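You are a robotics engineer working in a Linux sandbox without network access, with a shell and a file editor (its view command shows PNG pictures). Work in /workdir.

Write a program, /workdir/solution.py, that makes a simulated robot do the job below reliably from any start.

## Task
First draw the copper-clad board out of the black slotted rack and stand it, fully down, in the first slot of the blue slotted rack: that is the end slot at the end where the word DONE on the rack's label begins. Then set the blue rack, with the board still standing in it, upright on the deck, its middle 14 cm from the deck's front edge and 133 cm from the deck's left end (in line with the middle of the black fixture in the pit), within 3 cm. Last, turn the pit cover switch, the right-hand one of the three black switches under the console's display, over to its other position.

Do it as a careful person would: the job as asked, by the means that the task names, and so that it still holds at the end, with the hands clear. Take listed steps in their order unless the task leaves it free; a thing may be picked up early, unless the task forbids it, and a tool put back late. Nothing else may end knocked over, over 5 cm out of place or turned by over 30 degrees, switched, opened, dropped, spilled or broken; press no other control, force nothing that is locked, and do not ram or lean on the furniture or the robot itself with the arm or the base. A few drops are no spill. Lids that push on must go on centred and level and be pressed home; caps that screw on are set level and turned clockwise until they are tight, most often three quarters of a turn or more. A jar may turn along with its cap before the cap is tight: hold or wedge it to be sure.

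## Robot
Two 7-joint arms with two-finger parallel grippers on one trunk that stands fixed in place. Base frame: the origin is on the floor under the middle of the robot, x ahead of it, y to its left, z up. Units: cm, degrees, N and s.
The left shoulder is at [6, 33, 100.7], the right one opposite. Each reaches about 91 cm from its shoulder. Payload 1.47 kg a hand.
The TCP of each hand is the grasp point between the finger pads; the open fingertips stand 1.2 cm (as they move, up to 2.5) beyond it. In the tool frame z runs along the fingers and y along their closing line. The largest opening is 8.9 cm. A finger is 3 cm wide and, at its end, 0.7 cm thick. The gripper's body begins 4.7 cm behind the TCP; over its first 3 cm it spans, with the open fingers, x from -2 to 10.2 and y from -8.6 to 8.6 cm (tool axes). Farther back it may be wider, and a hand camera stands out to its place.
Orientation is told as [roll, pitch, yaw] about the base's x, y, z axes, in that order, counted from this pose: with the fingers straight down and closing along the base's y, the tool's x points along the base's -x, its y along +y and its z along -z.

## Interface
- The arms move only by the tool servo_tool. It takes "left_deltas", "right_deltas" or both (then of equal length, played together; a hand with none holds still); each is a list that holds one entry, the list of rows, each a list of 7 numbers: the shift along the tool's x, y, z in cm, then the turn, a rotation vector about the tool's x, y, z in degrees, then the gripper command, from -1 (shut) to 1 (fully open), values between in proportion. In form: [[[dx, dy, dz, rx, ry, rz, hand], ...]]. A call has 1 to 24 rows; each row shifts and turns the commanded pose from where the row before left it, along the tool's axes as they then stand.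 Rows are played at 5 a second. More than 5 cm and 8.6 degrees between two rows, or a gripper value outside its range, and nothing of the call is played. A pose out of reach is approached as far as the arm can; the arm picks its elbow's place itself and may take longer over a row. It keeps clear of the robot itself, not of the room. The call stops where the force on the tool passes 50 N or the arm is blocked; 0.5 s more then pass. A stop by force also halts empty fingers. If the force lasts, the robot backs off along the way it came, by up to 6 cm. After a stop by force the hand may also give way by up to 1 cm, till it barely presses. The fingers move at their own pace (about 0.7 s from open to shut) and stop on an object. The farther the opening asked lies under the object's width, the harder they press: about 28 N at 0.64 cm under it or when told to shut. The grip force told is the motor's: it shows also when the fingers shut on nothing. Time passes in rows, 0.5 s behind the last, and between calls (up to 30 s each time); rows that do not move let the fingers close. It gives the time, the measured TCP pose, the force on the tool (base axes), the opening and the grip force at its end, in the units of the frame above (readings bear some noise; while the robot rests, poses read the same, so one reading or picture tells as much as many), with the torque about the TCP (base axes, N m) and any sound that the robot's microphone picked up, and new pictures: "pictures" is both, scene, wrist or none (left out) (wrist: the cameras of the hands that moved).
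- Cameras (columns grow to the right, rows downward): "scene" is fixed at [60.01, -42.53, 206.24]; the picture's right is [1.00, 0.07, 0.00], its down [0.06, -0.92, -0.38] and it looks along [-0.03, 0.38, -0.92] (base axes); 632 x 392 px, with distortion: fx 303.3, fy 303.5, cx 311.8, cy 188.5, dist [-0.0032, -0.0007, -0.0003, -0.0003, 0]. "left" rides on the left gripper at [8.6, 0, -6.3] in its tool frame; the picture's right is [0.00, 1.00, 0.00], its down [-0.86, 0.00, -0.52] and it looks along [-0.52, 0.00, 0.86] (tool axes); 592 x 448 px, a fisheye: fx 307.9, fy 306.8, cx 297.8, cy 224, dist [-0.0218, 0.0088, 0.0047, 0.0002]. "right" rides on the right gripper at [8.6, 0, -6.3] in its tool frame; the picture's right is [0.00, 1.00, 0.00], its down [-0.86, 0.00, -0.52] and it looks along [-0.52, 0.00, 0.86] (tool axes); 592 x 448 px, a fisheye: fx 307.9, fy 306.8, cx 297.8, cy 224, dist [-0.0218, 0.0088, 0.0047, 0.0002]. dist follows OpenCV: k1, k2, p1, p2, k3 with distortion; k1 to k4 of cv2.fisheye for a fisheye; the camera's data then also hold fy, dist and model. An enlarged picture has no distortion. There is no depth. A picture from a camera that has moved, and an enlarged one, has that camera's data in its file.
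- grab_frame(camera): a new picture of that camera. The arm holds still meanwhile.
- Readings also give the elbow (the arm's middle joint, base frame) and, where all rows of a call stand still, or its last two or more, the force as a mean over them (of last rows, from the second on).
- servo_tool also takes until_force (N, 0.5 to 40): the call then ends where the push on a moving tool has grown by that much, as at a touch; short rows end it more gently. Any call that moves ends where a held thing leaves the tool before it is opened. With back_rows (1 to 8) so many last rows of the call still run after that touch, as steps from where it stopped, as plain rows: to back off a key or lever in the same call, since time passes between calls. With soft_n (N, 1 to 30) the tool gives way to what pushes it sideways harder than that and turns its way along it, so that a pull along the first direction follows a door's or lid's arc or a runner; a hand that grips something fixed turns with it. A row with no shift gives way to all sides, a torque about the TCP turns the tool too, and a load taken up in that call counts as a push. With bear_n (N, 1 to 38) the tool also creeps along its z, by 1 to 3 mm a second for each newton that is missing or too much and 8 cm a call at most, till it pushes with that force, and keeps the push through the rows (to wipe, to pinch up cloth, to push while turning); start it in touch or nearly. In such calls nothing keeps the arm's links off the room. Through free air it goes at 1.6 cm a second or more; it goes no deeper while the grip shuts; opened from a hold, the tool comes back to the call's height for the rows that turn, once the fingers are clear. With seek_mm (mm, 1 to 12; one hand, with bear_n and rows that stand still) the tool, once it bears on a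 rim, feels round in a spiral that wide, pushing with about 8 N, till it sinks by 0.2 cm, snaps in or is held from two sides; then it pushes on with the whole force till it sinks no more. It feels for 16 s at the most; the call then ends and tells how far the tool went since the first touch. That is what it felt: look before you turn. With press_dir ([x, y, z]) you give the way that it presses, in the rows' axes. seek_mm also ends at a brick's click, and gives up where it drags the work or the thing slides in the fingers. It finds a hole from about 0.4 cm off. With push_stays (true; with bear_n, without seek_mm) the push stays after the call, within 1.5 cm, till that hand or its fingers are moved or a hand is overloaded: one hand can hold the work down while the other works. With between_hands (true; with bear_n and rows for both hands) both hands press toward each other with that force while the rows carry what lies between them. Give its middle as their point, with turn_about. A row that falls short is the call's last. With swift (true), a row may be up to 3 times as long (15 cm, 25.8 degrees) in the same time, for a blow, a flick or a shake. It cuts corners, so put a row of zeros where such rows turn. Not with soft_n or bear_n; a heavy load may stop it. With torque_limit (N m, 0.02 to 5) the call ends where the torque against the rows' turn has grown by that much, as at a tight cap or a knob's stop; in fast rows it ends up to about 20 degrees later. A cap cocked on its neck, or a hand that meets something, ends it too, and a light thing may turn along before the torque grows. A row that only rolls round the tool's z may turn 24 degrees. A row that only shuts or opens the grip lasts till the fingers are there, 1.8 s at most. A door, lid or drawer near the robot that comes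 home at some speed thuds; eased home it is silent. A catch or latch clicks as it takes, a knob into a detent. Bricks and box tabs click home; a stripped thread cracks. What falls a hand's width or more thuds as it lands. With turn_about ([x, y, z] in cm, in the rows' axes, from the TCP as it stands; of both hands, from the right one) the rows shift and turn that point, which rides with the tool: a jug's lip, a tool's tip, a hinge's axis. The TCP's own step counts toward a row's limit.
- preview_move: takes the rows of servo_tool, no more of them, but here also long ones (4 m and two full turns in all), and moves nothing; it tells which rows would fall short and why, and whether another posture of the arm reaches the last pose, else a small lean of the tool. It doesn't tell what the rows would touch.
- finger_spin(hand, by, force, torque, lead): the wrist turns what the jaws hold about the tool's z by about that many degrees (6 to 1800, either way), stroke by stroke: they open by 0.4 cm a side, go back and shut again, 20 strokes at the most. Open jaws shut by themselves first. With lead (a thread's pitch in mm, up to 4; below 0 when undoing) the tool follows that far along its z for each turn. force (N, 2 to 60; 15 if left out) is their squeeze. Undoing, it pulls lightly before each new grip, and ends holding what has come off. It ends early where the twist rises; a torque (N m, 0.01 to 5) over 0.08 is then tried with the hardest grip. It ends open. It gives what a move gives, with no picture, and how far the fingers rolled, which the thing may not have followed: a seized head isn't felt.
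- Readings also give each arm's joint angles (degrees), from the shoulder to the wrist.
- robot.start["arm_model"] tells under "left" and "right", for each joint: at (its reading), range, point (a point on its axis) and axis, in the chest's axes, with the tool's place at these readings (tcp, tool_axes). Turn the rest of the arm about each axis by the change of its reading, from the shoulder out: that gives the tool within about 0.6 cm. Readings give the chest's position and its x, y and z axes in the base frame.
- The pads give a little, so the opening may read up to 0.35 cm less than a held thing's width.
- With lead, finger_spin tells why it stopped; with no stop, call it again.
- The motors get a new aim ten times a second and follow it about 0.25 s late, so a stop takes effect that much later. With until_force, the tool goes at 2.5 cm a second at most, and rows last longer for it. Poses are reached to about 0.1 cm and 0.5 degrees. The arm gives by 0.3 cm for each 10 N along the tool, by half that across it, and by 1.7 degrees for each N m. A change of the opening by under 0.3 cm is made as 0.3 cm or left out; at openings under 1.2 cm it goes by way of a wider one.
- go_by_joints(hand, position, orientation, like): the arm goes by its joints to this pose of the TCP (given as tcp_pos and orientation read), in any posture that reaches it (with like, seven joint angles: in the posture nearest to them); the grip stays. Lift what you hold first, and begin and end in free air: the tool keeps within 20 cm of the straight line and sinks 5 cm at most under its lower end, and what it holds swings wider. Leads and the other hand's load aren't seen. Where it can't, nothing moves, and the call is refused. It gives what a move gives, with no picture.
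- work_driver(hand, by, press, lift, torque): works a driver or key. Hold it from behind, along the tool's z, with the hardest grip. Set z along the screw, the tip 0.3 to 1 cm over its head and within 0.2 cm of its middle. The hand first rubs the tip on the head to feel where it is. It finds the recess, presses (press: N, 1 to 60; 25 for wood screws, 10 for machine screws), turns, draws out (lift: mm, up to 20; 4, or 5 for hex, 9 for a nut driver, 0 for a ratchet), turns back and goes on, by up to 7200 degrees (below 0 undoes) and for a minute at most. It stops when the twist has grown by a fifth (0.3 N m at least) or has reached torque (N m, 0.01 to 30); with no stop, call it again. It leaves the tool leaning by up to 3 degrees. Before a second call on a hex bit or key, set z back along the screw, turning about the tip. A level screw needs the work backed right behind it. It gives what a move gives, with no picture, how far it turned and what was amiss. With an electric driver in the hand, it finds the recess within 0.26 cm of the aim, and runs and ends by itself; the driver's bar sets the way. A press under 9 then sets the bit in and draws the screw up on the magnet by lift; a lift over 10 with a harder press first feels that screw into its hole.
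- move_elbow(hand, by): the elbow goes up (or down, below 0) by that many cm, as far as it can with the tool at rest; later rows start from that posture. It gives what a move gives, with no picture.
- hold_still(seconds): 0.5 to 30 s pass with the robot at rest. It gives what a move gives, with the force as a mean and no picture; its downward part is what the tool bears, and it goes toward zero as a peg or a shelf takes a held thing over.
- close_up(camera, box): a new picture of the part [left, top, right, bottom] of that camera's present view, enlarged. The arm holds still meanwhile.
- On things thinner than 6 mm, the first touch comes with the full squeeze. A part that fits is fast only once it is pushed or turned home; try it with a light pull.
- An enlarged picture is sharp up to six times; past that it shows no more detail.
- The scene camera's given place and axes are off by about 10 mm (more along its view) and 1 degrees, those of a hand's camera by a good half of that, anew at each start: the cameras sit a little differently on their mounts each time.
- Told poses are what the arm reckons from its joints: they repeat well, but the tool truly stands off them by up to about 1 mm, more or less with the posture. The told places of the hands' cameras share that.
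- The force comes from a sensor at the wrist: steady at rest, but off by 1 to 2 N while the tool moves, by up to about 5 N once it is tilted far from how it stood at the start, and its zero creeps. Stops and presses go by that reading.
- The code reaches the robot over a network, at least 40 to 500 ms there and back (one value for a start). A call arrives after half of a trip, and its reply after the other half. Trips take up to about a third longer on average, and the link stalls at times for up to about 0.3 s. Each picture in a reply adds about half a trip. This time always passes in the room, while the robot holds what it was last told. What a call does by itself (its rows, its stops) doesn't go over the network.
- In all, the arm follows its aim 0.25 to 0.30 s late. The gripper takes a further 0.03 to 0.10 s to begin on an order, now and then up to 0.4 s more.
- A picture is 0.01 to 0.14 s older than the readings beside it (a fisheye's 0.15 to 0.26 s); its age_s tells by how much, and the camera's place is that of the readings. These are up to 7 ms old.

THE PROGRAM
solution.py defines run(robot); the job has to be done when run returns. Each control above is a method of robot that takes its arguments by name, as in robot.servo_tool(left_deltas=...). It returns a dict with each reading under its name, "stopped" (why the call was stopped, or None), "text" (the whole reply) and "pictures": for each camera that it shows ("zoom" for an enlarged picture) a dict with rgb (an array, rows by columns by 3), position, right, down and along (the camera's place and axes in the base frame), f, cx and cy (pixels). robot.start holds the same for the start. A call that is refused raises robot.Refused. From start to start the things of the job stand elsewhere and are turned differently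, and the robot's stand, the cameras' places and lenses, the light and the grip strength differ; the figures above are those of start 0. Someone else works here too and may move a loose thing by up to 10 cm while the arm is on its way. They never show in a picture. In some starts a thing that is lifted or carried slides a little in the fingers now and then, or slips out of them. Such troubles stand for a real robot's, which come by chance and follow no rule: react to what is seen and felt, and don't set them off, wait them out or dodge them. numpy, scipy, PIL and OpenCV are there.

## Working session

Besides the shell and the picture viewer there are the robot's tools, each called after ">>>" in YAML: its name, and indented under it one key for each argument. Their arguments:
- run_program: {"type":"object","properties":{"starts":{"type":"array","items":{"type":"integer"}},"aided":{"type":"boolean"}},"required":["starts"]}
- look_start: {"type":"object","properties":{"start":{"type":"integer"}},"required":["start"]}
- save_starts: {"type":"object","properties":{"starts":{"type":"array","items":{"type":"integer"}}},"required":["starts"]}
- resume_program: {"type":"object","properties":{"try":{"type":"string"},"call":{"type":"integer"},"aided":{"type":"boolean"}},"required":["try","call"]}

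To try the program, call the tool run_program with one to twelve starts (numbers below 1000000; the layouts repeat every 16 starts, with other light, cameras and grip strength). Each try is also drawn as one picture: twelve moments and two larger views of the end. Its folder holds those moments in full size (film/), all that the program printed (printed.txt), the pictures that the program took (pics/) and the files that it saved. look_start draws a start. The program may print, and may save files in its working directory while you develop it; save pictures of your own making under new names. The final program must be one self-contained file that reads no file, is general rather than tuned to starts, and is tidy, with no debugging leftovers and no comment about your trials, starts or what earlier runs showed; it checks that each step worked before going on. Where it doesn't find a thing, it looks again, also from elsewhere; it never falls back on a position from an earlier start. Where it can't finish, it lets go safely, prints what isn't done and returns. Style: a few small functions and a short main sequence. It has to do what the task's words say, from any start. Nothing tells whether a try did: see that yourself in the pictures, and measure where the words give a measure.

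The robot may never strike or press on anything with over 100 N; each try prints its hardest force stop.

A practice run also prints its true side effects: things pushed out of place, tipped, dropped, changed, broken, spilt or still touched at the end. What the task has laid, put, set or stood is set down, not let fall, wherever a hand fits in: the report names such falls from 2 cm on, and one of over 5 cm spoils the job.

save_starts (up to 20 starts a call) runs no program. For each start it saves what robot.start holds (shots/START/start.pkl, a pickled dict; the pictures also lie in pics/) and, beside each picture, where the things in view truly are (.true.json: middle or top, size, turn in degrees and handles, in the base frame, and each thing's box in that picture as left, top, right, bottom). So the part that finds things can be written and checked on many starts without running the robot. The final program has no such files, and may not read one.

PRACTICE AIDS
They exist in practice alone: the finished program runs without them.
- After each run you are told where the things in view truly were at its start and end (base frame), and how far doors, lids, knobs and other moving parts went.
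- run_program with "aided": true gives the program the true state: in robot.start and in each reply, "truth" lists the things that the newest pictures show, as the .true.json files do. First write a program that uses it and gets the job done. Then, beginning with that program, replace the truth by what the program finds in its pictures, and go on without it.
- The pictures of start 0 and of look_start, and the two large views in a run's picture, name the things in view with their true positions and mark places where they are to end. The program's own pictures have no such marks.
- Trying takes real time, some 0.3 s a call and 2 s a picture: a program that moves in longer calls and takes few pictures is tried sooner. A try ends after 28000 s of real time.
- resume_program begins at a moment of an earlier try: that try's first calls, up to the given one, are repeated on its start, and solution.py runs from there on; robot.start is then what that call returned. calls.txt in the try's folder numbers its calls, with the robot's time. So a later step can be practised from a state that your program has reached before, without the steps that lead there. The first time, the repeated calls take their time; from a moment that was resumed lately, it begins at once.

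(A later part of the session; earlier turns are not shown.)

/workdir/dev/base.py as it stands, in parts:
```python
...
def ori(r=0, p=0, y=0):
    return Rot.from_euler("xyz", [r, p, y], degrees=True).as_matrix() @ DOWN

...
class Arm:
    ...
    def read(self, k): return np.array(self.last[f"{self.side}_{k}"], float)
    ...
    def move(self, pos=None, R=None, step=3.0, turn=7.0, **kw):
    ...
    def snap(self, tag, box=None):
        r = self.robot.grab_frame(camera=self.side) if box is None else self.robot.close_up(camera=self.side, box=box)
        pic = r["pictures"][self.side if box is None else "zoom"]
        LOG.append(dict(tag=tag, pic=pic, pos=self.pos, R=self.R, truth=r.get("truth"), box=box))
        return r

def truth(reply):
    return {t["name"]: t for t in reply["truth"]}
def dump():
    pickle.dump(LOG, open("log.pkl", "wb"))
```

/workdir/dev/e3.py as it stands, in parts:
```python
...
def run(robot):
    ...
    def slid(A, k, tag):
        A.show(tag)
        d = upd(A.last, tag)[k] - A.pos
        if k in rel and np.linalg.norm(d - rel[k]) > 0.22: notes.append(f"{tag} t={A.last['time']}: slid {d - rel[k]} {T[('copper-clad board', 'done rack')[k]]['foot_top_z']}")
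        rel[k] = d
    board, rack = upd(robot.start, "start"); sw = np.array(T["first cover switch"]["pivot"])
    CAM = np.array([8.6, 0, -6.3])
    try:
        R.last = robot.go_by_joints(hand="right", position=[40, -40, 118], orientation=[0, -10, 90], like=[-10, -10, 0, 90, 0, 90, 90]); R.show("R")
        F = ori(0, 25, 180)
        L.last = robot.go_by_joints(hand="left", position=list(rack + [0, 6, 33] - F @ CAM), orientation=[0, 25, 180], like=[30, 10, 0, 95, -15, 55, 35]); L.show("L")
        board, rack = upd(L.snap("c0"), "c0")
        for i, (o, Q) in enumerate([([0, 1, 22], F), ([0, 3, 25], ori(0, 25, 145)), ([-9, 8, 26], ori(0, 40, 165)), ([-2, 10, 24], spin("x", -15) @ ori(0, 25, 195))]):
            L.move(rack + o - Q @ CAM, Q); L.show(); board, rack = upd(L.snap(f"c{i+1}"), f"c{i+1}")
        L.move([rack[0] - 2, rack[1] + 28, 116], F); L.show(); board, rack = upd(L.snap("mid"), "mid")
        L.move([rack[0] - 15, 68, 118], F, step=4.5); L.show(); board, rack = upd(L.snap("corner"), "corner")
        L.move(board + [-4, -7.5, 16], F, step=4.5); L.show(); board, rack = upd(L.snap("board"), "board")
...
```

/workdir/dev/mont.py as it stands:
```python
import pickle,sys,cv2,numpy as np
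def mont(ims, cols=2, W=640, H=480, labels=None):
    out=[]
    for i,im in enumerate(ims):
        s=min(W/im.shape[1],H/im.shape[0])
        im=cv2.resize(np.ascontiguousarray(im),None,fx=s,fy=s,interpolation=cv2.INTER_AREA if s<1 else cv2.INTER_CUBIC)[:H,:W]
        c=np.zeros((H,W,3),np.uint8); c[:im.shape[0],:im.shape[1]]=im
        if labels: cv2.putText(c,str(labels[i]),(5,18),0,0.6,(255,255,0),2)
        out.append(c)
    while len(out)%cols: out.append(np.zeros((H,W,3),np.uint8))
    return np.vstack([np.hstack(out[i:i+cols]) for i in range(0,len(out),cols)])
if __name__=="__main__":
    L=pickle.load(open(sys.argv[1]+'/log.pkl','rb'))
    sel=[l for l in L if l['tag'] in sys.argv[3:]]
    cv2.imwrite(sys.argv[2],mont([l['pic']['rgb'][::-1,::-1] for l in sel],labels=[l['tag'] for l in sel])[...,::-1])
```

View /tmp/a.png

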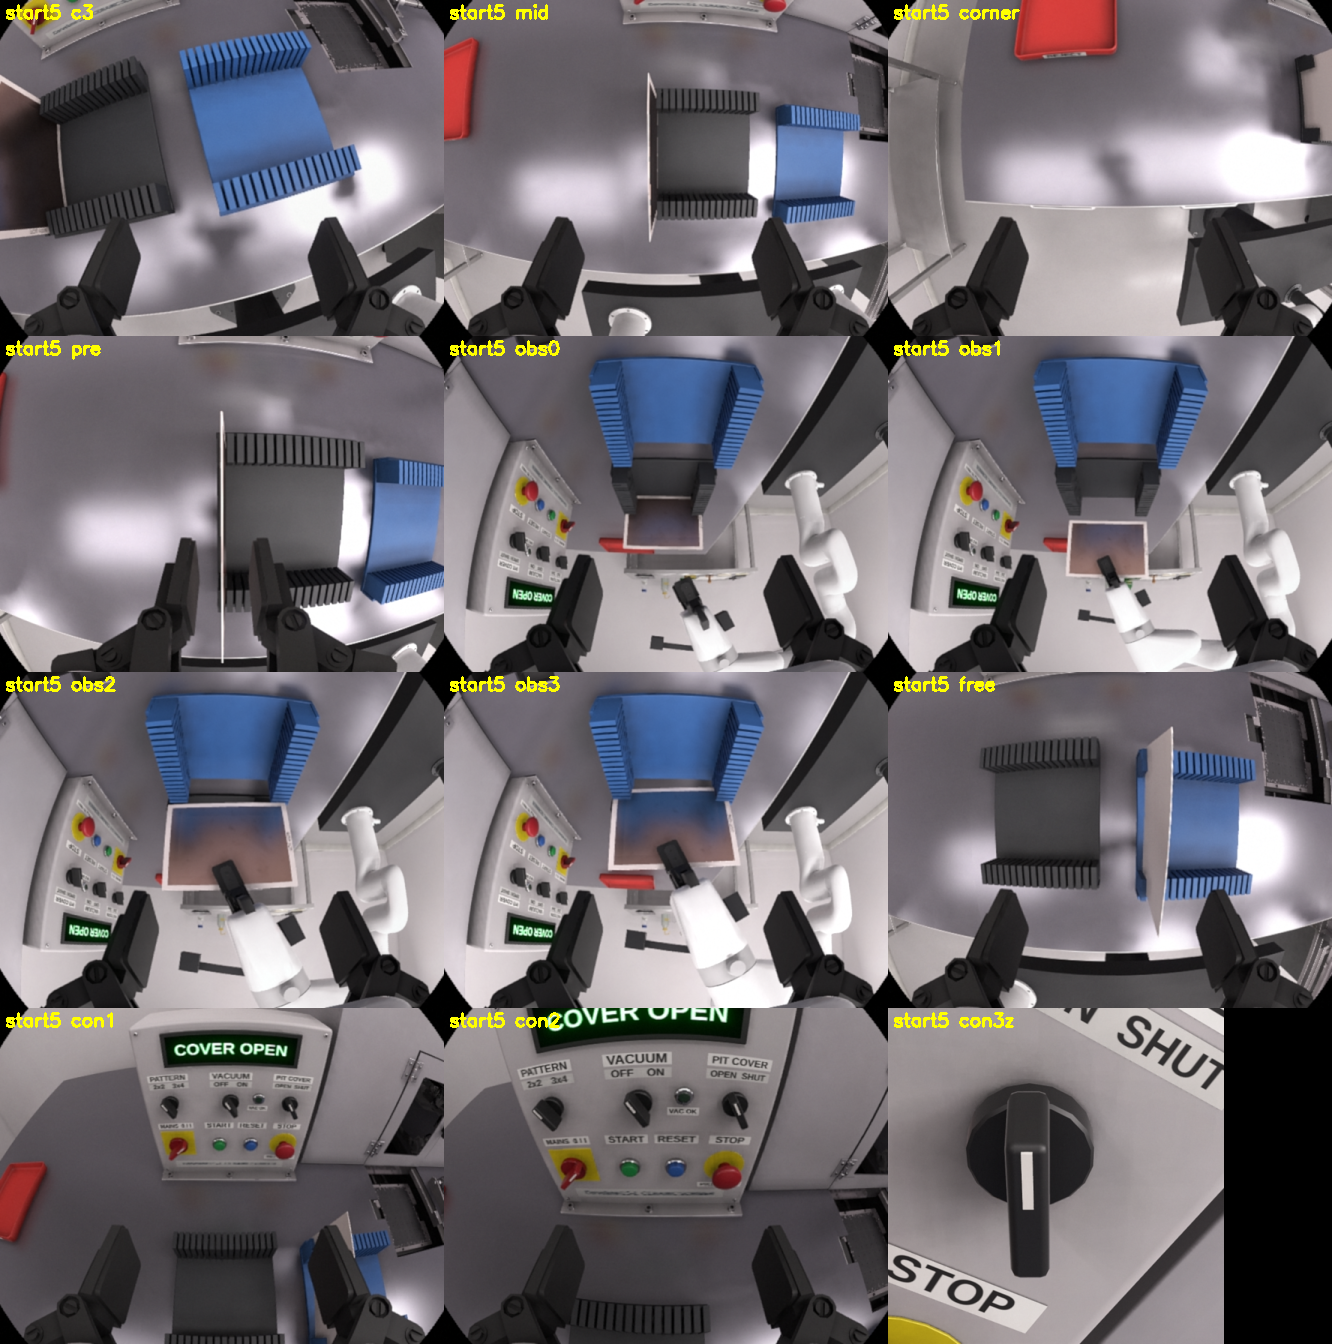

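View /tmp/b.png

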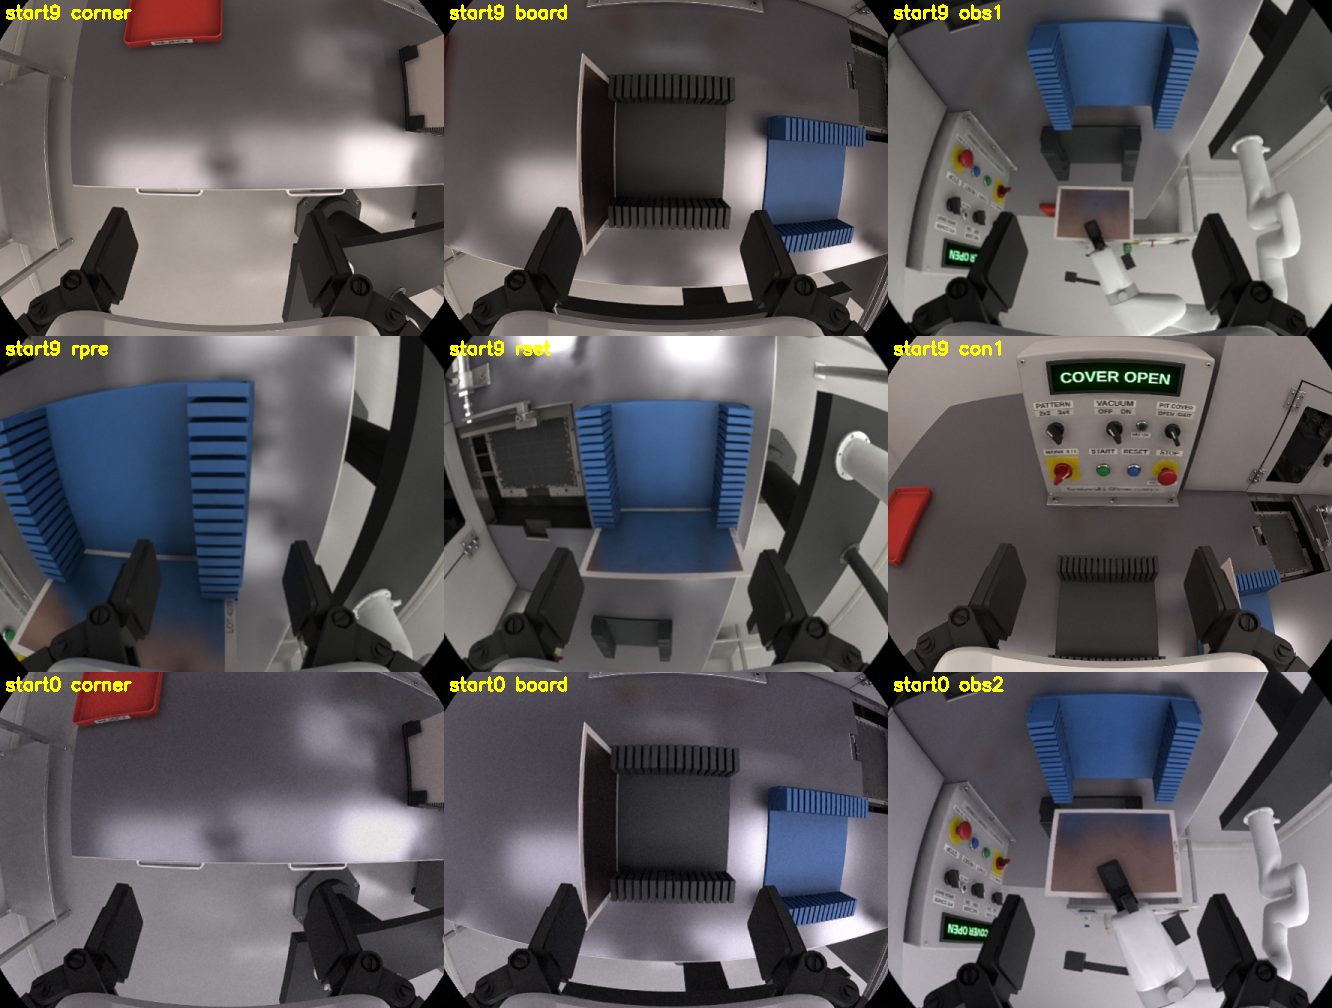

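```bash
cd /workdir; cat > dev/p1_head.py <<'EOF'
"""Move the board to the DONE rack, set that rack before the pit, turn the pit cover switch.

Lengths are in cm and angles in degrees; poses are 4x4 matrices in the base frame.
A rack's frame lies on the deck under its middle, x along the slots and away from the robot.
The board's frame lies in its middle, x along its long side and y across its faces.
"""
import itertools

import cv2
import numpy as np
from scipy import ndimage
from scipy.optimize import least_squares
from scipy.spatial.transform import Rotation

RACK_TOP, RACK_FLOOR, RACK_WALL = 6.0, 0.7, 10.3
COMB_IN, COMB_OUT = 6.8, 9.8
SLOTS, SLOT_HALF = np.arange(-7.5, 8), 0.15
BOARD_HALF, BORDER = np.array([9.5, 6.9]), 0.65
SEATED = RACK_FLOOR + BOARD_HALF[1]
GOAL_FROM_FRONT, GOAL_FROM_LEFT = 14.0, 133.0
HAND_CAMERA = np.array([8.6, 0.0, -6.3])
FULL_OPENING = 8.9


class Failed(Exception):
    """A step could not be done."""


# ---------------------------------------------------------------- geometry

def turn(axes, *angles):
    return Rotation.from_euler(axes, np.squeeze(angles), degrees=True).as_matrix()


def attitude(roll, pitch, yaw):
    return turn("xyz", roll, pitch, yaw) @ np.diag([-1.0, 1.0, -1.0])


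def pose(place=(0, 0, 0), axes=np.eye(3)):
    matrix = np.eye(4)
    matrix[:3, :3], matrix[:3, 3] = axes, place
    return matrix


def twist(step):
    """The pose made of a shift and a rotation vector."""
    return pose(step[:3], Rotation.from_rotvec(step[3:], degrees=True).as_matrix())


def step_between(a, b):
    """The shift and rotation vector, in a's axes, that lead from pose a to pose b."""
    change = np.linalg.inv(a) @ b
    return np.r_[change[:3, 3], Rotation.from_matrix(change[:3, :3]).as_rotvec(degrees=True)]


def apply(frame, points):
    return np.asarray(points, float) @ frame[:3, :3].T + frame[:3, 3]


def lattice(xs, ys, zs):
    return np.stack(np.meshgrid(xs, ys, zs, indexing="ij"), -1).astype(float)


def raised(frame, by):
    return pose([0, 0, by]) @ frame


def distance(a, b):
    return np.linalg.norm(a[:3, 3] - b[:3, 3])


# ---------------------------------------------------------------- pictures

class View:
    """A picture, its camera, and the boxes (pose, low, high) known to block the sight."""

    def __init__(self, picture, mount=np.eye(4), blockers=()):
        self.picture, self.mount, self.blockers = picture, mount, list(blockers)
        axes = np.column_stack([picture[k] for k in ("right", "down", "along")])
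        self.told = pose(picture["position"], Rotation.from_matrix(axes).as_matrix())
        self.focal = np.array([picture["f"], picture.get("fy", picture["f"])])
        self.centre = np.array([picture["cx"], picture["cy"]])
        self.fisheye = picture.get("model") == "fisheye"
        self.rgb = np.asarray(picture["rgb"], np.float32)
        self.grey = self.rgb.mean(2)
        red, _, blue = cv2.split(cv2.GaussianBlur(self.rgb, (0, 0), 0.8))
        self.blue = ((blue - red) / (blue + red + 20) > 0.22).astype(np.float32)

    @property
    def camera(self):
        return self.told @ self.mount

    def project(self, points):
        local = apply(np.linalg.inv(self.camera), points)
        if not self.fisheye:
            return local[..., :2] / np.maximum(local[..., 2:], 1e-3) * self.focal + self.centre
        radius = np.linalg.norm(local[..., :2], axis=-1, keepdims=True) + 1e-9
        angle = np.arctan2(radius, local[..., 2:])
        bent = angle * np.polyval([*self.picture["dist"][::-1], 1], angle ** 2)
        return local[..., :2] / radius * bent * self.focal + self.centre

    def ray(self, pixel):
        flat = (np.asarray(pixel, float) - self.centre) / self.focal
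        if self.fisheye:
            lens = np.asarray(self.picture["dist"], float)
            flat = cv2.fisheye.undistortPoints(flat.reshape(1, 1, 2), np.eye(3), lens).ravel()
        return self.camera[:3, :3] @ np.r_[flat, 1] / np.linalg.norm([*flat, 1])

    def sample(self, image, points):
        pixels = self.project(points)
        return ndimage.map_coordinates(image, [pixels[..., 1], pixels[..., 0]], order=1, mode="nearest")

    def sees(self, points):
        pixels = self.project(points)
        seen = np.all((pixels > 2) & (pixels < np.array(self.grey.shape[::-1]) - 3), -1)
        for frame, low, high in self.blockers:
            eye = apply(np.linalg.inv(frame), self.camera[:3, 3])
            way = apply(np.linalg.inv(frame), points) - eye + 1e-9
            a, b = (low - eye) / way, (high - eye) / way
            enter, leave = np.minimum(a, b).max(-1), np.maximum(a, b).min(-1)
            seen &= np.maximum(enter, 0) > np.minimum(leave, 1)
        return seen


def triangulate(views, pixels):
    """The point nearest to the pixels' rays, and its largest distance from one of them."""
    eyes = [view.camera[:3, 3] for view in views]
    rays = [view.ray(pixel) for view, pixel in zip(views, pixels)]
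    across = [np.eye(3) - np.outer(ray, ray) for ray in rays]
    point = np.linalg.lstsq(sum(across), sum(a @ e for a, e in zip(across, eyes)), rcond=None)[0]
    return point, max(np.linalg.norm(a @ (point - e)) for a, e in zip(across, eyes))


def match_edges(view, image, frame, points, reaches):
    """Find where the image gets darker across each model edge, within +-reach of its point."""
    along = np.linspace(-1, 1, 25)
    lines = apply(frame, points[:, None] + reaches[:, None] * along[:, None])
    profile = view.sample(cv2.GaussianBlur(image, (0, 0), 0.6), lines)
    fall = -ndimage.gaussian_filter1d(profile, 1.5, order=1, mode="nearest")
    rows, peak = np.arange(len(points)), fall[:, 1:-1].argmax(1) + 1
    before, top, after = (fall[rows, peak + k] for k in (-1, 0, 1))
    shift = along[peak] + (after - before) / (2 * top - before - after + 1e-6) / 24
    good = view.sees(lines).all(1) & (abs(peak - 12) < 10) & (top > 0.006 * profile.mean(1))
    across = view.project(lines[:, -1]) - view.project(lines[:, 0])
    return points[good], (points + reaches * shift[:, None])[good], reaches[good]


def edge_errors(view, frame, matches):
    pass
EOF
python3 - <<'EOF'
s=open('/workdir/dev/p1_head.py').read()
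s=s[:s.index('def match_edges')]
s+='''def match_edges(view, image, frame, model):
    """Find where the image gets darker across each edge of a flat model.

    The model holds edge points, for each a reach toward its dark side, and the plane's normal.
    Returns the points that were matched, their pixels and the edges' normals in the picture.
    """
    points, reaches, normal = model
    along = np.linspace(-1, 1, 25)
    lines = apply(frame, points[:, None] + reaches[:, None] * along[:, None])
    profile = view.sample(cv2.GaussianBlur(image, (0, 0), 0.6), lines)
    fall = -ndimage.gaussian_filter1d(profile, 1.5, order=1, mode="nearest")
    rows, peak = np.arange(len(points)), fall[:, 1:-1].argmax(1) + 1
    before, top, after = (fall[rows, peak + k] for k in (-1, 0, 1))
    good = view.sees(lines).all(1) & (abs(peak - 12) < 10) & (top > 0.005 * profile.mean(1))
    shift = along[peak] + (after - before) / (2 * top - before - after + 1e-6) / 24
    found = (points + reaches * shift[:, None])[good]
    pixels = view.project(apply(frame, found))
    tangents = view.project(apply(frame, found + np.cross(normal, reaches[good]))) - pixels
    normals = tangents[:, ::-1] * [1, -1] / np.linalg.norm(tangents, axis=1, keepdims=True)
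    return points[good], pixels, normals


def edge_errors(view, frame, matches):
    points, pixels, normals = matches
    return ((view.project(apply(frame, points)) - pixels) * normals).sum(1)


def fit_edges(view, image, frame, model, free):
    """Refine the free parts of a model's pose. Returns it and the share of edges that agree."""
    basis = np.eye(6)[free]
    for _ in range(3):
        matches = match_edges(view, image, frame, model)
        if len(matches[0]) < 20:
            return frame, 0.0
        fit = least_squares(lambda x: edge_errors(view, frame @ twist(x @ basis), matches),
                            np.zeros(len(free)), loss="soft_l1", f_scale=0.3)
        frame = frame @ twist(fit.x @ basis)
    tolerance = 0.003 * view.focal[0]
    return frame, np.sum(abs(fit.fun) < tolerance) / max(view.sees(apply(frame, model[0])).sum(), 40)


'''
open('/workdir/dev/p1_head.py','w').write(s)
EOF
cat > dev/p2_rack.py <<'EOF'
# ---------------------------------------------------------------- finding the racks

def teeth_model():
    """The outlines of the tops of a rack's teeth."""
    edges = []
    for comb, side in itertools.product((-1, 1), repeat=2):
        for x, slot in itertools.product(np.linspace(COMB_IN + 0.5, COMB_OUT - 0.5, 4), SLOTS):
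            edges.append([[comb * x, slot + side * SLOT_HALF, RACK_TOP], [0, -side * 0.3, 0]])
        for tooth in np.arange(-8, 9) + side * 0.12:
            edges.append([[comb * COMB_OUT, tooth, RACK_TOP], [comb * 0.4, 0, 0]])
            edges.append([[comb * COMB_IN, tooth, RACK_TOP], [-comb * 0.4, 0, 0]])
    return *np.array(edges).swapaxes(0, 1), [0, 0, 1]


def teeth_image(view, blue):
    """An image in which the teeth's tops are brighter than all around them."""
    return view.rgb[..., 2] - 0.7 * view.rgb[..., 0] if blue else view.grey


def plan_view(view, frame, blue):
    """At the height of the teeth, 1 mm a cell: log brightness, rack colour, and what is seen."""
    cells = np.arange(-250, 250) / 10
    points = apply(frame, lattice(cells, cells, RACK_TOP)[:, :, 0])
    shade = np.log(view.sample(view.grey, points) + 5)
    colour = view.sample(view.blue, points)
    if not blue:
        colour = (ndimage.maximum_filter(colour, 7) < 0.5) & (shade < np.log(np.median(view.grey) + 5))
    return shade, ndimage.grey_closing(colour.astype(np.float32), 7), view.sees(points)


def align_to_teeth(view, near, blue):
    """Turn a frame along the slots and lift it till their spacing in the picture is right."""
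    frame = pose(near[:3, 3])
    shade, colour, seen = plan_view(view, frame, blue)
    detail = np.clip(shade - ndimage.gaussian_filter(shade, 4), -0.2, 0.2) * colour * seen
    power = ndimage.gaussian_filter(abs(np.fft.fftshift(np.fft.fft2(detail, (1024, 1024)))) ** 2, 1.5)
    waves = lattice(*[(np.arange(1024) - 512) / 102.4] * 2, 0)[:, :, 0]
    power *= (abs(np.linalg.norm(waves, axis=-1) - 1) < 0.25) & (waves[..., 1] >= 0)
    blobs = ndimage.label(power > 0.5 * power.max())[0]
    peak = blobs == blobs.flat[power.argmax()]
    wave = np.average(waves[peak], axis=0, weights=power[peak] + 1e-9)
    rise = (view.camera[2, 3] - frame[2, 3] - RACK_TOP) * (1 - np.linalg.norm(wave))
    return frame @ pose(axes=turn("z", np.degrees(np.arctan2(-wave[0], wave[1])))), rise


def match_combs(view, frame, blue):
    """Shift an aligned frame to where two rows of dark slots and the rack's colour fit best."""
    shade, colour, seen = plan_view(view, frame, blue)
    shade = ndimage.gaussian_filter(shade, (1.5, 0.7))
    groove = np.minimum(np.roll(shade, 5, 1), np.roll(shade, -5, 1)) - shade
    x, y = np.meshgrid(*[np.arange(-110, 111) / 10] * 2, indexing="ij")
    comb = (abs(x) > COMB_IN) & (abs(x) < COMB_OUT)
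    slots = comb * (abs(y) < 8) * np.maximum(-np.cos(2 * np.pi * y), 0)
    body = comb * np.where(abs(y) < 8.4, 1.0, -1.0) * (abs(y) < 10)
    body -= (abs(x) > RACK_WALL) * (abs(y) < 8.4)
    score = cv2.filter2D((np.clip(groove / 0.15, 0, 1) - 0.3) * seen, -1, slots)
    score += 0.1 * cv2.filter2D((colour - 0.5) * seen, -1, body)
    row, column = np.unravel_index(score[90:-90, 90:-90].argmax(), (320, 320))
    return frame @ pose([(row - 160) / 10, (column - 160) / 10, 0])


def refine_rack(view, rack, blue=True, free=(0, 1, 5)):
    """The rack's pose fitted to its teeth's edges, or None if they are not there."""
    rack, share = fit_edges(view, teeth_image(view, blue), rack, teeth_model(), list(free))
    view.share = share
    return rack if share > 0.4 else None


def find_rack(view, near, blue=True, height_known=True):
    """The pose of the blue or the black rack within 16 cm of `near`, or None."""
    frame, rise = align_to_teeth(view, near, blue)
    if height_known:
        return refine_rack(view, match_combs(view, frame, blue), blue)
    return refine_rack(view, match_combs(view, raised(frame, rise), blue), blue, range(6))


def solve_mount(views, sightings):
    """From several sightings of the blue rack: the camera's true seat on the hand, the rack's
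    pose, and the typical error in pixels of the view that fits worst."""
    model = teeth_model()
    matches = [match_edges(v, teeth_image(v, True), s, model) for v, s in zip(views, sightings)]
    first = sightings[0]

    def rack(x):
        return pose(x[6:9], turn("z", x[9]))

    def errors(x):
        for view in views:
            view.mount = twist(x[:6])
        return [edge_errors(view, rack(x), found) for view, found in zip(views, matches)]

    start = np.r_[np.zeros(6), first[:3, 3], np.degrees(np.arctan2(first[1, 0], first[0, 0]))]
    x = least_squares(lambda x: np.concatenate([*errors(x), x[:6]]), start, loss="soft_l1").x
    return twist(x[:6]), rack(x), max(np.median(abs(e)) for e in errors(x))


EOF
cat > dev/load.py <<'EOF'
import glob,pickle,time,sys
for f in sorted(glob.glob('/workdir/dev/p[0-9]_*.py')): exec(compile(open(f).read(),f,'exec'))
np.set_printoptions(precision=2,suppress=True,linewidth=200)
def load(r): return {l['tag']:l for l in pickle.load(open(r+'/log.pkl','rb'))}
def tr(l,n): return {t['name']:t for t in l['truth']}[n]
def rk(l,n='done rack'): return pose(np.array(tr(l,n)['centre'])-[0,0,3],turn('z',tr(l,n)['yaw']+90))
EOF
cat > dev/t1.py <<'EOF'
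exec(open('/workdir/dev/load.py').read())
M={}
for r in sorted(glob.glob('/workdir/runs/004*')):
    L=load(r); T=rk(L['c0']); V=[View(L[f'c{i}']['pic']) for i in range(5)]
    t=time.time(); S=[find_rack(v,pose([3,-4,2])@T,True,False) for v in V]
    if any(s is None for s in S): print(r,[v.share for v in V]); continue
    m,R,e=solve_mount(V,S); M[r]=m
    print(r[-7:],np.array([v.share for v in V]),'mount',step_between(np.eye(4),m),'rack',step_between(T,R)[[0,1,2,5]],round(e,2),round(time.time()-t,1))
pickle.dump(M,open('/tmp/mounts.pkl','wb'))
EOF
python3 dev/t1.py
```

```text
_start0 [0.68 0.55 0.97 0.96 0.96] mount [-0.14 -0.47 -0.01 -1.04  0.61 -2.25] rack [ 0.22 -0.18 -0.34  1.36] 1.0 2.6
start11 [0.66 0.92 0.98 0.66 0.95] mount [-0.15 -0.13  0.75 -0.41  0.92 -0.28] rack [ 0.15  0.06 -0.35 -0.07] 1.21 3.0
start12 [0.98 0.95 0.59 0.95 0.95] mount [ 0.23  0.31  0.59 -0.19 -1.09  0.41] rack [ 0.07 -0.11 -0.36 -0.17] 8.04 2.7
_start2 [0.66 0.94 0.97 0.97 0.95] mount [ 0.2   0.03 -0.34 -0.02 -0.5   0.64] rack [ 0.28 -0.16 -0.27 -0.4 ] 1.47 2.7
_start3 [0.65 0.56 0.61 0.95 0.96] mount [-0.5  -0.27  0.44 -0.18  1.93 -0.06] rack [-0.11 -0.11 -0.31 -0.76] 3.04 2.8
_start5 [0.98 0.93 0.97 0.95 0.96] mount [ 0.05 -0.01  0.41 -0.02 -0.32 -0.  ] rack [ 0.11 -0.01 -0.17 -0.13] 0.2 2.9
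_start7 [0.66 0.94 0.63 0.96 0.95] mount [-0.21  0.34 -0.88  0.46  0.55 -0.29] rack [-0.02  0.01 -0.    0.41] 1.13 2.5
_start9 [0.67 0.95 0.62 0.97 0.96] mount [-0.3   0.02 -0.6  -0.83  1.63 -1.37] rack [0.06 0.14 0.08 0.53] 0.95 2.8
```

```bash
cd /workdir; cat > dev/t2.py <<'EOF'
exec(open('/workdir/dev/load.py').read())
from mont import mont
ims=[]
for r in ['004_start0','004_start3']:
    L=load('/workdir/runs/'+r); T=rk(L['c0'])
    for i in range(3):
        v=View(L[f'c{i}']['pic']); f,rise=align_to_teeth(v,pose([3,-4,2])@T,True); c=match_combs(v,raised(f,rise),True); s=refine_rack(v,c,True,range(6))
        print(i,step_between(T,c),step_between(T,s),round(v.share,2))
        g=np.arange(-120,120,.5)/10; P=apply(s,lattice(g,g,6)[:,:,0]); im=np.dstack([v.sample(v.rgb[...,k],P) for k in range(3)]).astype(np.uint8)
        for p in teeth_model()[0]: im[int(round(p[0]*20+240)),int(round(p[1]*20+240))]=(255,0,0)
        ims.append(im)
cv2.imwrite('/tmp/a.png',mont(ims[:3],3,480,480)[...,::-1])
EOF
python3 dev/t2.py
```

```text
0 [ 0.24  0.34 -0.3   0.    0.   -4.63] [ 0.18  0.23 -0.26 -0.9  -0.66 -4.38] 0.68
1 [ 0.16 -0.61 -0.37  0.    0.    2.37] [ 0.18 -0.62 -0.29  0.12 -0.13  2.22] 0.55
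2 [ 0.17 -0.05 -0.3   0.    0.   -0.95] [ 0.13 -0.08 -0.29  0.19 -0.16 -0.99] 0.97
0 [-0.16  0.74 -0.03  0.    0.   -4.2 ] [-0.21  0.73 -0.04 -0.63 -0.75 -4.01] 0.65
1 [-0.17 -0.34  0.02  0.    0.    2.69] [-0.18 -0.32  0.12 -0.09 -0.05  2.62] 0.56
2 [ 0.07 -0.18 -0.03  0.    0.   -4.17] [-0.01 -0.2   0.02  0.01 -0.57 -4.08] 0.61
```

View /tmp/a.png

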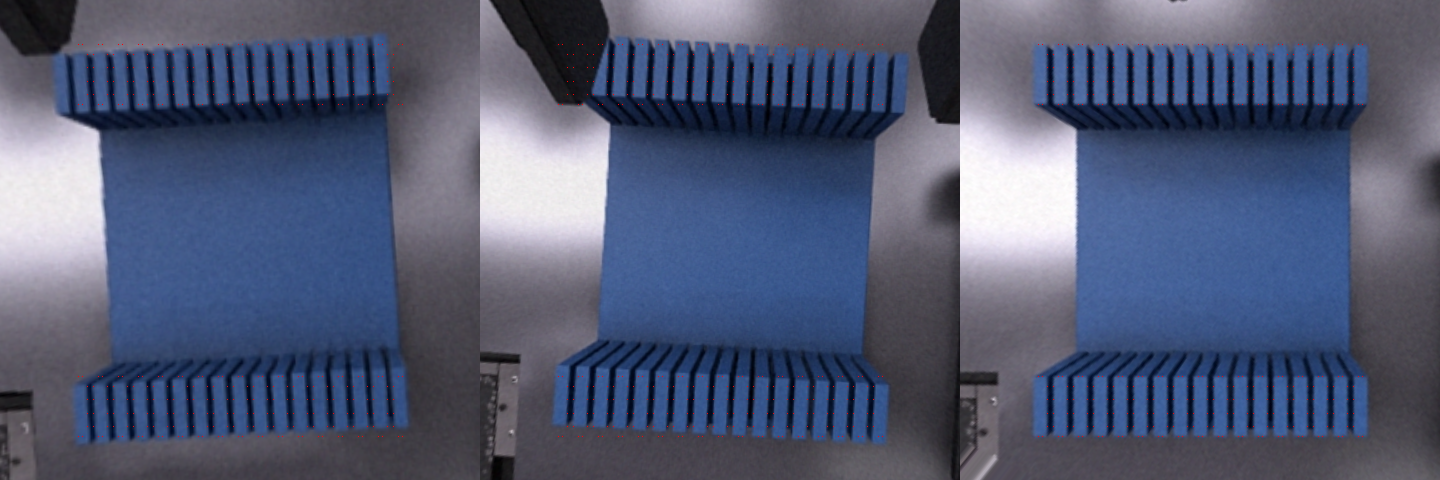

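```bash
cd /workdir; python3 - <<'EOF'
s=open('dev/p2_rack.py').read()
a=s.index('def match_combs'); b=s.index('def refine_rack')
s=s[:a]+'''def match_combs(view, frame, blue):
    """Move a nearly aligned frame to where two rows of dark slots and the rack's colour fit best."""
    shade, colour, seen = plan_view(view, frame, blue)
    shade = ndimage.gaussian_filter(shade, (1.5, 0.7))
    groove = np.minimum(np.roll(shade, 5, 1), np.roll(shade, -5, 1)) - shade
    groove = np.float32((np.clip(groove / 0.15, 0, 1) * colour - 0.3) * seen)
    colour = np.float32((colour - 0.5) * seen)
    cells, trials = np.arange(-115, 116) / 10, []
    for yaw in range(-7, 8):
        x, y, _ = abs(lattice(cells, cells, 0)[:, :, 0] @ turn("z", yaw)).transpose(2, 0, 1)
        comb = (x > COMB_IN) & (x < COMB_OUT)
        slots = comb * (y < 8) * np.maximum(-np.cos(2 * np.pi * y), 0)
        body = comb * np.where(y < 8.4, 1.0, -1.0) * (y < 10) - (abs(x - 10.6) < 0.4) * (y < 8.4)
        score = (cv2.filter2D(groove, -1, slots) + 0.2 * cv2.filter2D(colour, -1, body))[90:-90, 90:-90]
        cell = np.array(np.unravel_index(score.argmax(), score.shape))
        trials.append((score.max(), pose([*(cell - 160) / 10, 0], turn("z", yaw))))
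    return frame @ max(trials, key=lambda trial: trial[0])[1]


'''+s[b:]
s=s.replace("(1024, 1024)))) ** 2, 1.5)","(1024, 1024)))) ** 2, 3)")
open('dev/p2_rack.py','w').write(s)
s=open('dev/p1_head.py').read()
s=s.replace('''def triangulate(''','''def gripper_boxes(tool, opening):
    """Boxes round the gripper's body, fingers and finger links."""
    inner = opening / 2 - 0.3
    boxes = [(tool, [-3, -9, -9], [3, 9, -4.3])]
    for side in (-1, 1):
        boxes.append((tool, [-1.8, side * inner, -5], [1.8, side * (inner + 1.8), 2.7]))
        boxes.append((tool, [-1.8, side * inner, -5], [1.8, side * (inner + 4.5), -1.5]))
    return boxes


def board_box(board):
    return board, [-9.7, -0.25, -7.1], [9.7, 0.25, 7.1]


def triangulate(''')
open('dev/p1_head.py','w').write(s)
EOF
cat >> dev/load.py <<'EOF'
def mk(l,m=np.eye(4)):
    w=l.get('width') or {'pre':2.7,'over':.13,'down':.13,'rpre':6.7}.get(l['tag'],8.9)
    b=gripper_boxes(pose(l['pos'],l['R']),w)
    if l['tag'] in('over','down'): b.append(board_box(pose(l['pos']-[0,0,4.4])))
    return View(l['pic'],m,b)
EOF
sed -i "s/View(L\[f'c{i}'\]\['pic'\])/mk(L[f'c{i}'])/" dev/t1.py; python3 dev/t1.py
cat > dev/t3.py <<'EOF'
exec(open('/workdir/dev/load.py').read())
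np.set_printoptions(precision=3)
for r in sorted(glob.glob('/workdir/runs/004*')):
    L=load(r); T=rk(L['c0']); V=[mk(L[f'c{i}']) for i in range(5)]
    S=[find_rack(v,T,True,False) for v in V]; m=teeth_model()
    Ms=[match_edges(v,teeth_image(v,True),s,m) for v,s in zip(V,S)]
    f0,c0=V[0].focal.copy(),V[0].centre.copy()
    def err(x):
        o=[]
        for i,(v,s,(p,px,n)) in enumerate(zip(V,S,Ms)):
            v.focal=f0*(1+x[3]/100); v.centre=c0+x[4:6]
            p=p.copy(); a=abs(p[:,0]); sg=np.sign(p[:,0]); i_=a<COMB_IN+.01; o_=a>COMB_OUT-.01
            p[:,0]+=sg*(i_*x[0]+o_*x[1]); p[:,1]+=(~i_&~o_)*np.sign(p[:,1]%1-.5)*x[2]
            o.append(edge_errors(v,s@twist(x[6+6*i:12+6*i]),(p,px,n)))
        return np.concatenate(o)
    f=least_squares(err,np.zeros(36),loss='soft_l1',f_scale=.3); print(f.x[:6],np.median(abs(f.fun)),np.median(abs(err(np.zeros(36)))))
EOF
python3 dev/t3.py
```

```text
_start0 [0.99 0.93 0.97 0.96 0.95] mount [ 0.17 -0.3  -0.1  -0.71 -0.12 -2.13] rack [ 0.2  -0.18 -0.26  1.04] 0.82 7.9
start11 [0.98 0.92 0.97 0.97 0.94] mount [ 0.06 -0.06  0.79 -0.19  0.34 -0.15] rack [ 0.17  0.03 -0.39 -0.07] 0.34 7.9
start12 [0.95 0.94 0.94 0.95 0.94] mount [ 0.08  0.31  0.53 -0.1  -0.73 -0.18] rack [ 0.12 -0.04 -0.28  0.55] 0.3 8.1
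_start2 [0.95 0.94 0.97 0.97 0.94] mount [-0.08  0.12 -0.44 -0.    0.17  0.21] rack [ 0.23 -0.1  -0.13  0.19] 0.5 8.0
_start3 [0.96 0.92 0.96 0.94 0.95] mount [ 0.01 -0.35  0.22 -0.17  0.68 -0.52] rack [ 0.01 -0.05 -0.2  -0.19] 0.24 8.1
_start5 [0.97 0.93 0.96 0.95 0.95] mount [ 0.05 -0.01  0.4  -0.03 -0.32 -0.01] rack [ 0.11 -0.01 -0.17 -0.12] 0.2 8.1
_start7 [0.97 0.95 0.96 0.96 0.95] mount [-0.02  0.13 -0.78  0.35  0.02 -0.18] rack [ 0.13  0.02 -0.16  0.31] 0.21 8.1
_start9 [0.97 0.97 0.97 0.97 0.95] mount [ 0.05  0.26 -0.43 -0.39  0.88 -0.52] rack [-0.04 -0.   -0.07 -0.09] 0.3 7.4
[-0.016 -0.023  0.005  0.426  0.599 -1.057] 0.11202891493698665 0.12229477388356855
[-0.016 -0.019  0.005  0.483  0.292 -0.379] 0.10264434444717521 0.10450573710843117
[-0.022 -0.022  0.006  0.444 -0.307 -0.632] 0.10590187245071049 0.10984775216677413
[-0.023 -0.017  0.005  0.656 -0.195  0.159] 0.11743013828916349 0.1155906845916205
[-0.018 -0.018  0.005  0.144  0.067 -0.528] 0.11254725382341661 0.11337755974217786
[-0.022 -0.02   0.002  0.201 -0.066 -1.22 ] 0.11174962066173294 0.1099689985086442
[-0.022 -0.016  0.005  0.52   0.473 -0.068] 0.11300861226769243 0.11377748288538012
[-0.011 -0.025  0.006  0.506  0.177 -0.307] 0.09919213939652138 0.11062633761773735
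```

```bash
cd /workdir; cat > dev/t4.py <<'EOF'
exec(open('/workdir/dev/load.py').read())
for r in sorted(glob.glob('/workdir/runs/004*'))[:4:3]:
    L=load(r); T=rk(L['c0']); tags=[f'c{i}' for i in range(5)]+['over','down','free']; V=[mk(L[t]) for t in tags]
    S=[find_rack(v,T,True,False) for v in V]
    print(r)
    for t,v,s in zip(tags,V,S):
        # mount implied by the true rack pose; told camera in the tool's frame
        print(t,step_between(v.told,T@np.linalg.inv(s)@v.told), step_between(pose(L[t]['pos'],L[t]['R']),v.told),L[t]['pic']['age_s'])
EOF
python3 dev/t4.py
```

```text
/workdir/runs/004_start0
c0 [-0.22  0.07 -0.23 -0.25  0.19 -1.1 ] [  8.65  -0.07  -6.27 -24.53 -24.17  87.64] 0.243
c1 [-0.21  0.05 -0.31 -0.27  0.33 -1.11] [  8.58  -0.08  -6.18 -24.5  -24.38  87.62] 0.234
c2 [-0.07  0.21 -0.26 -0.02  0.34 -0.96] [  8.61  -0.22  -6.23 -24.51 -24.4   87.53] 0.246
c3 [-0.25  0.09 -0.19 -0.14  0.2  -1.26] [  8.59  -0.03  -6.29 -24.6  -24.22  87.77] 0.237
c4 [-0.16  0.08 -0.33 -0.21  0.22 -1.21] [  8.64  -0.03  -6.22 -24.39 -24.36  87.75] 0.239
over [-0.15  0.12 -0.27 -0.19  0.14 -1.09] [  8.61  -0.04  -6.23 -24.4  -24.36  87.67] 0.226
down [-0.21  0.09 -0.26 -0.22  0.17 -1.09] [  8.61  -0.04  -6.23 -24.42 -24.33  87.71] 0.245
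free [-0.09 -0.15 -0.45 -0.61 -0.03 -0.93] [  8.61   0.01  -6.17 -24.51 -24.41  87.69] 0.249
/workdir/runs/004_start2
c0 [-0.03  0.3  -0.6  -0.11 -0.08  0.32] [  8.61  -0.05  -6.24 -24.39 -24.44  87.51] 0.231
c1 [-0.11  0.39 -0.61  0.2   0.01  0.33] [  8.59  -0.03  -6.18 -24.43 -24.56  87.46] 0.227
c2 [-0.01  0.44 -0.47  0.07  0.1   0.56] [  8.62  -0.09  -6.26 -24.35 -24.39  87.4 ] 0.233
c3 [-0.08  0.36 -0.55  0.15  0.08  0.41] [  8.57  -0.06  -6.25 -24.34 -24.5   87.49] 0.219
c4 [-0.13  0.44 -0.49  0.04 -0.09  0.26] [  8.72   0.02  -6.3  -24.37 -24.32  87.62] 0.209
over [-0.07  0.25 -0.53 -0.01 -0.01  0.45] [  8.55  -0.05  -6.27 -24.34 -24.48  87.48] 0.217
down [-0.12  0.35 -0.52  0.05  0.04  0.49] [  8.62  -0.04  -6.22 -24.43 -24.49  87.51] 0.221
free [-3.1   0.33 -0.64 -0.   -0.06  0.41] [  8.63  -0.02  -6.19 -24.43 -24.55  87.42] 0.234
```

```bash
cd /workdir; cat > dev/e4.py <<'EOF'
np.set_printoptions(precision=2, suppress=True, linewidth=250)
def spin(ax, a): return Rot.from_euler(ax, a, degrees=True).as_matrix()
def run(robot):
    L, R = Arm(robot, "left"), Arm(robot, "right")
    rack = np.array(truth(robot.start)["done rack"]["centre"]); CAM = np.array([8.6, 0, -6.3]); F = ori(0, 25, 180)
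    def sh(t, A=L): print(t, A.last["time"], A.pos, A.read("orientation"), A.read("ft_force"))
    def still(A, s): A.last = robot.hold_still(seconds=s)
    R.last = robot.go_by_joints(hand="right", position=[40, -40, 118], orientation=[0, -10, 90], like=[-10, -10, 0, 90, 0, 90, 90])
    L.last = robot.go_by_joints(hand="left", position=list(rack + [0, 6, 33] - F @ CAM), orientation=[0, 25, 180], like=[30, 10, 0, 95, -15, 55, 35]); still(L, 2); L.snap("c0")
    for i, (o, Q) in enumerate([([0, 1, 22], F), ([0, 3, 25], ori(0, 25, 145)), ([-9, 8, 26], ori(0, 40, 165)), ([-2, 10, 24], spin("x", -15) @ ori(0, 25, 195))]):
        L.move(rack + o - Q @ CAM, Q)
        if i == 1:
            print(rack + o - Q @ CAM); sh("move")
            for k in range(4): still(L, 0.5); sh("hold")
        else: still(L, 2)
        L.snap(f"c{i+1}")
    L.move(rack + [0, 7.5, 15], F); still(L, 2); print(rack + [0, 7.5, 15]); sh("over"); L.snap("c5")
    for d in (0.03, 0.03, -0.03, -0.03):
        L.rows([[0, d, 0, 0, 0, 0, 1]] + [[0] * 6 + [1]] * 3); sh(f"dy {d}")
    for d in (0.1, 0.1, -0.2):
        L.rows([[0, 0, 0, 0, 0, d, 1]] + [[0] * 6 + [1]] * 3); sh(f"rz {d}")
    print({k: v for k, v in L.last.items() if "right" not in k and k not in ("text", "truth")}.keys())
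    print(robot.preview_move(left_deltas=[[[5, 0, 0, 0, 0, 0, 1]]])["text"]); r = robot.preview_move(left_deltas=[[[35, 0, 0, 0, 0, 0, 1]]]); print(r["text"], list(r))
    dump()
EOF
cat dev/base.py dev/e4.py > solution.py
```

```text
(no output)
```

>>> run_program:
  starts: [0]
  aided: true

```text
start 0: the program ran to its end; ended at 52 s after 31 calls; force stops 0; side effects: none; picture: runs/005_start0/film.png
truly, at the start (base frame, cm): copper-clad board middle [65.0, 23.6, 93.7], turned -90.0 degrees; first slot of the done rack top [60.5, 0.2, 86.7], turned -90.0 degrees; done rack middle [60.5, -7.3, 89.0], turned -90.0 degrees; front deck top [55.0, -30.0, 86.0], turned -90.0 degrees; first cover switch middle [90.7, 5.0, 105.0], turned to 0.0 degrees (shut 0.0, open 60.0); first supply cupboard latch middle [44.3, -5.0, 79.1], turned to 0.0 degrees (shut 0.0, open 90.0)
truly, at the end (base frame, cm): copper-clad board middle [65.0, 23.6, 93.7], turned -90.0 degrees; first slot of the done rack top [60.5, 0.2, 86.7], turned -90.0 degrees; done rack middle [60.5, -7.3, 89.0], turned -90.0 degrees; front deck top [55.0, -30.0, 86.0], turned -90.0 degrees; first cover switch middle [90.7, 5.0, 105.0], turned to 0.0 degrees (shut 0.0, open 60.0); waiting rack middle [65.0, 16.0, 89.0], turned -90.0 degrees; first stop button middle [90.0, 4.5, 95.2], slid to 0.0 (shut 0.0, open 0.5); first vacuum switch middle [90.7, 15.0, 105.0], turned to 0.0 degrees (shut 0.0, open 60.0); first reset button middle [91.2, 11.0, 95.2], slid to -0.0 (shut 0.0, open 0.4); first start button middle [91.2, 17.0, 95.2], slid to -0.0 (shut 0.0, open 0.4); first pattern switch middle [90.7, 25.0, 105.0], turned to 0.0 degrees (shut 0.0, open 60.0);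 first filter cupboard latch middle [44.3, -40.5, 79.1], turned to 0.0 degrees (shut 0.0, open 90.0); first mains switch middle [90.7, 25.0, 95.2], turned to 90.0 degrees (shut 0.0, open 90.0)
truly, parts that move: first cover switch turns from 0 (shut) to 60 (open) degrees: 0 at the start, 0 to 0 on the way, 0 at the end; first supply cupboard latch turns from 0 (shut) to 90 (open) degrees: 0 at the start, 0 to 0 on the way, 0 at the end; first filter cupboard latch turns from 0 (shut) to 90 (open) degrees: 0 at the start, 0 to 0 on the way, 0 at the end; first stop button slides from 0 (shut) to 5 (open) mm: 0 at the start, 0 to 0 on the way, 0 at the end; first vacuum switch turns from 0 (shut) to 60 (open) degrees: 0 at the start, 0 to 0 on the way, 0 at the end; first reset button slides from 0 (shut) to 4 (open) mm: -0 at the start, -0 to -0 on the way, -0 at the end; first pattern switch turns from 0 (shut) to 60 (open) degrees: 0 at the start, 0 to 0 on the way, 0 at the end; first start button slides from 0 (shut) to 4 (open) mm: -0 at the start, -0 to -0 on the way, -0 at the end
[ 56.3   -1.36 104.66]
move 20.1 [ 56.3   -1.49 104.58] [ -0.1  25.1 144.8] [-0.1 -0.5 -0.1]
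hold 21.4 [ 56.3   -1.48 104.58] [ -0.1  25.1 144.8] [-0.1 -0.4 -0.1]
hold 22.6 [ 56.3   -1.48 104.58] [ -0.1  25.1 144.8] [-0.1 -0.5 -0.2]
hold 23.8 [ 56.3   -1.48 104.58] [ -0.1  25.1 144.8] [-0.2 -0.4 -0.2]
hold 25.1 [ 56.3   -1.48 104.58] [ -0.1  25.1 144.8] [ 0.  -0.5 -0.2]
[ 60.5   0.2 104. ]
over 40.4 [ 60.53   0.2  104.02] [   0.4   25.  -179.7] [ 0.2  0.  -0.6]
dy 0.03 42.3 [ 60.53   0.2  104.02] [   0.4   25.  -179.7] [ 0.1 -0.1 -0.6]
dy 0.03 43.9 [ 60.53   0.1  104.02] [   0.4   25.  -179.7] [ 0.3  0.1 -0.5]
dy -0.03 45.5 [ 60.53   0.1  104.02] [   0.4   25.  -179.7] [ 0.3  0.1 -0.5]
dy -0.03 47.1 [ 60.52   0.22 104.01] [   0.4   25.  -179.7] [ 0.3  0.1 -0.5]
rz 0.1 48.7 [ 60.53   0.22 104.01] [   0.4   25.  -179.7] [ 0.2  0.1 -0.4]
rz 0.1 50.3 [ 60.53   0.22 104.01] [  0.4  25.  179.8] [ 0.3 -0.1 -0.5]
rz -0.2 51.8 [ 60.53   0.22 104.01] [  0.4  25.  179.8] [ 0.3  0.1 -0.4]
dict_keys(['stopped', 'time', 'left_tcp_pos', 'left_orientation', 'left_ft_force', 'left_mean force', 'left_torque', 'left_width', 'left_grip_force', 'left_joint angles', 'left_elbow', "left joints allow a turn about the tool's z of", 'chest position', 'chest axes', 'pictures'])
every row is in reach
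left hand would fall short: row 1 (row 1: the arm is stretched; short by 21.2 cm and 0.0 degrees; no clear posture reaches the last pose from here) ['stopped', 'text', 'left hand would fall short', 'truth', 'pictures']
```

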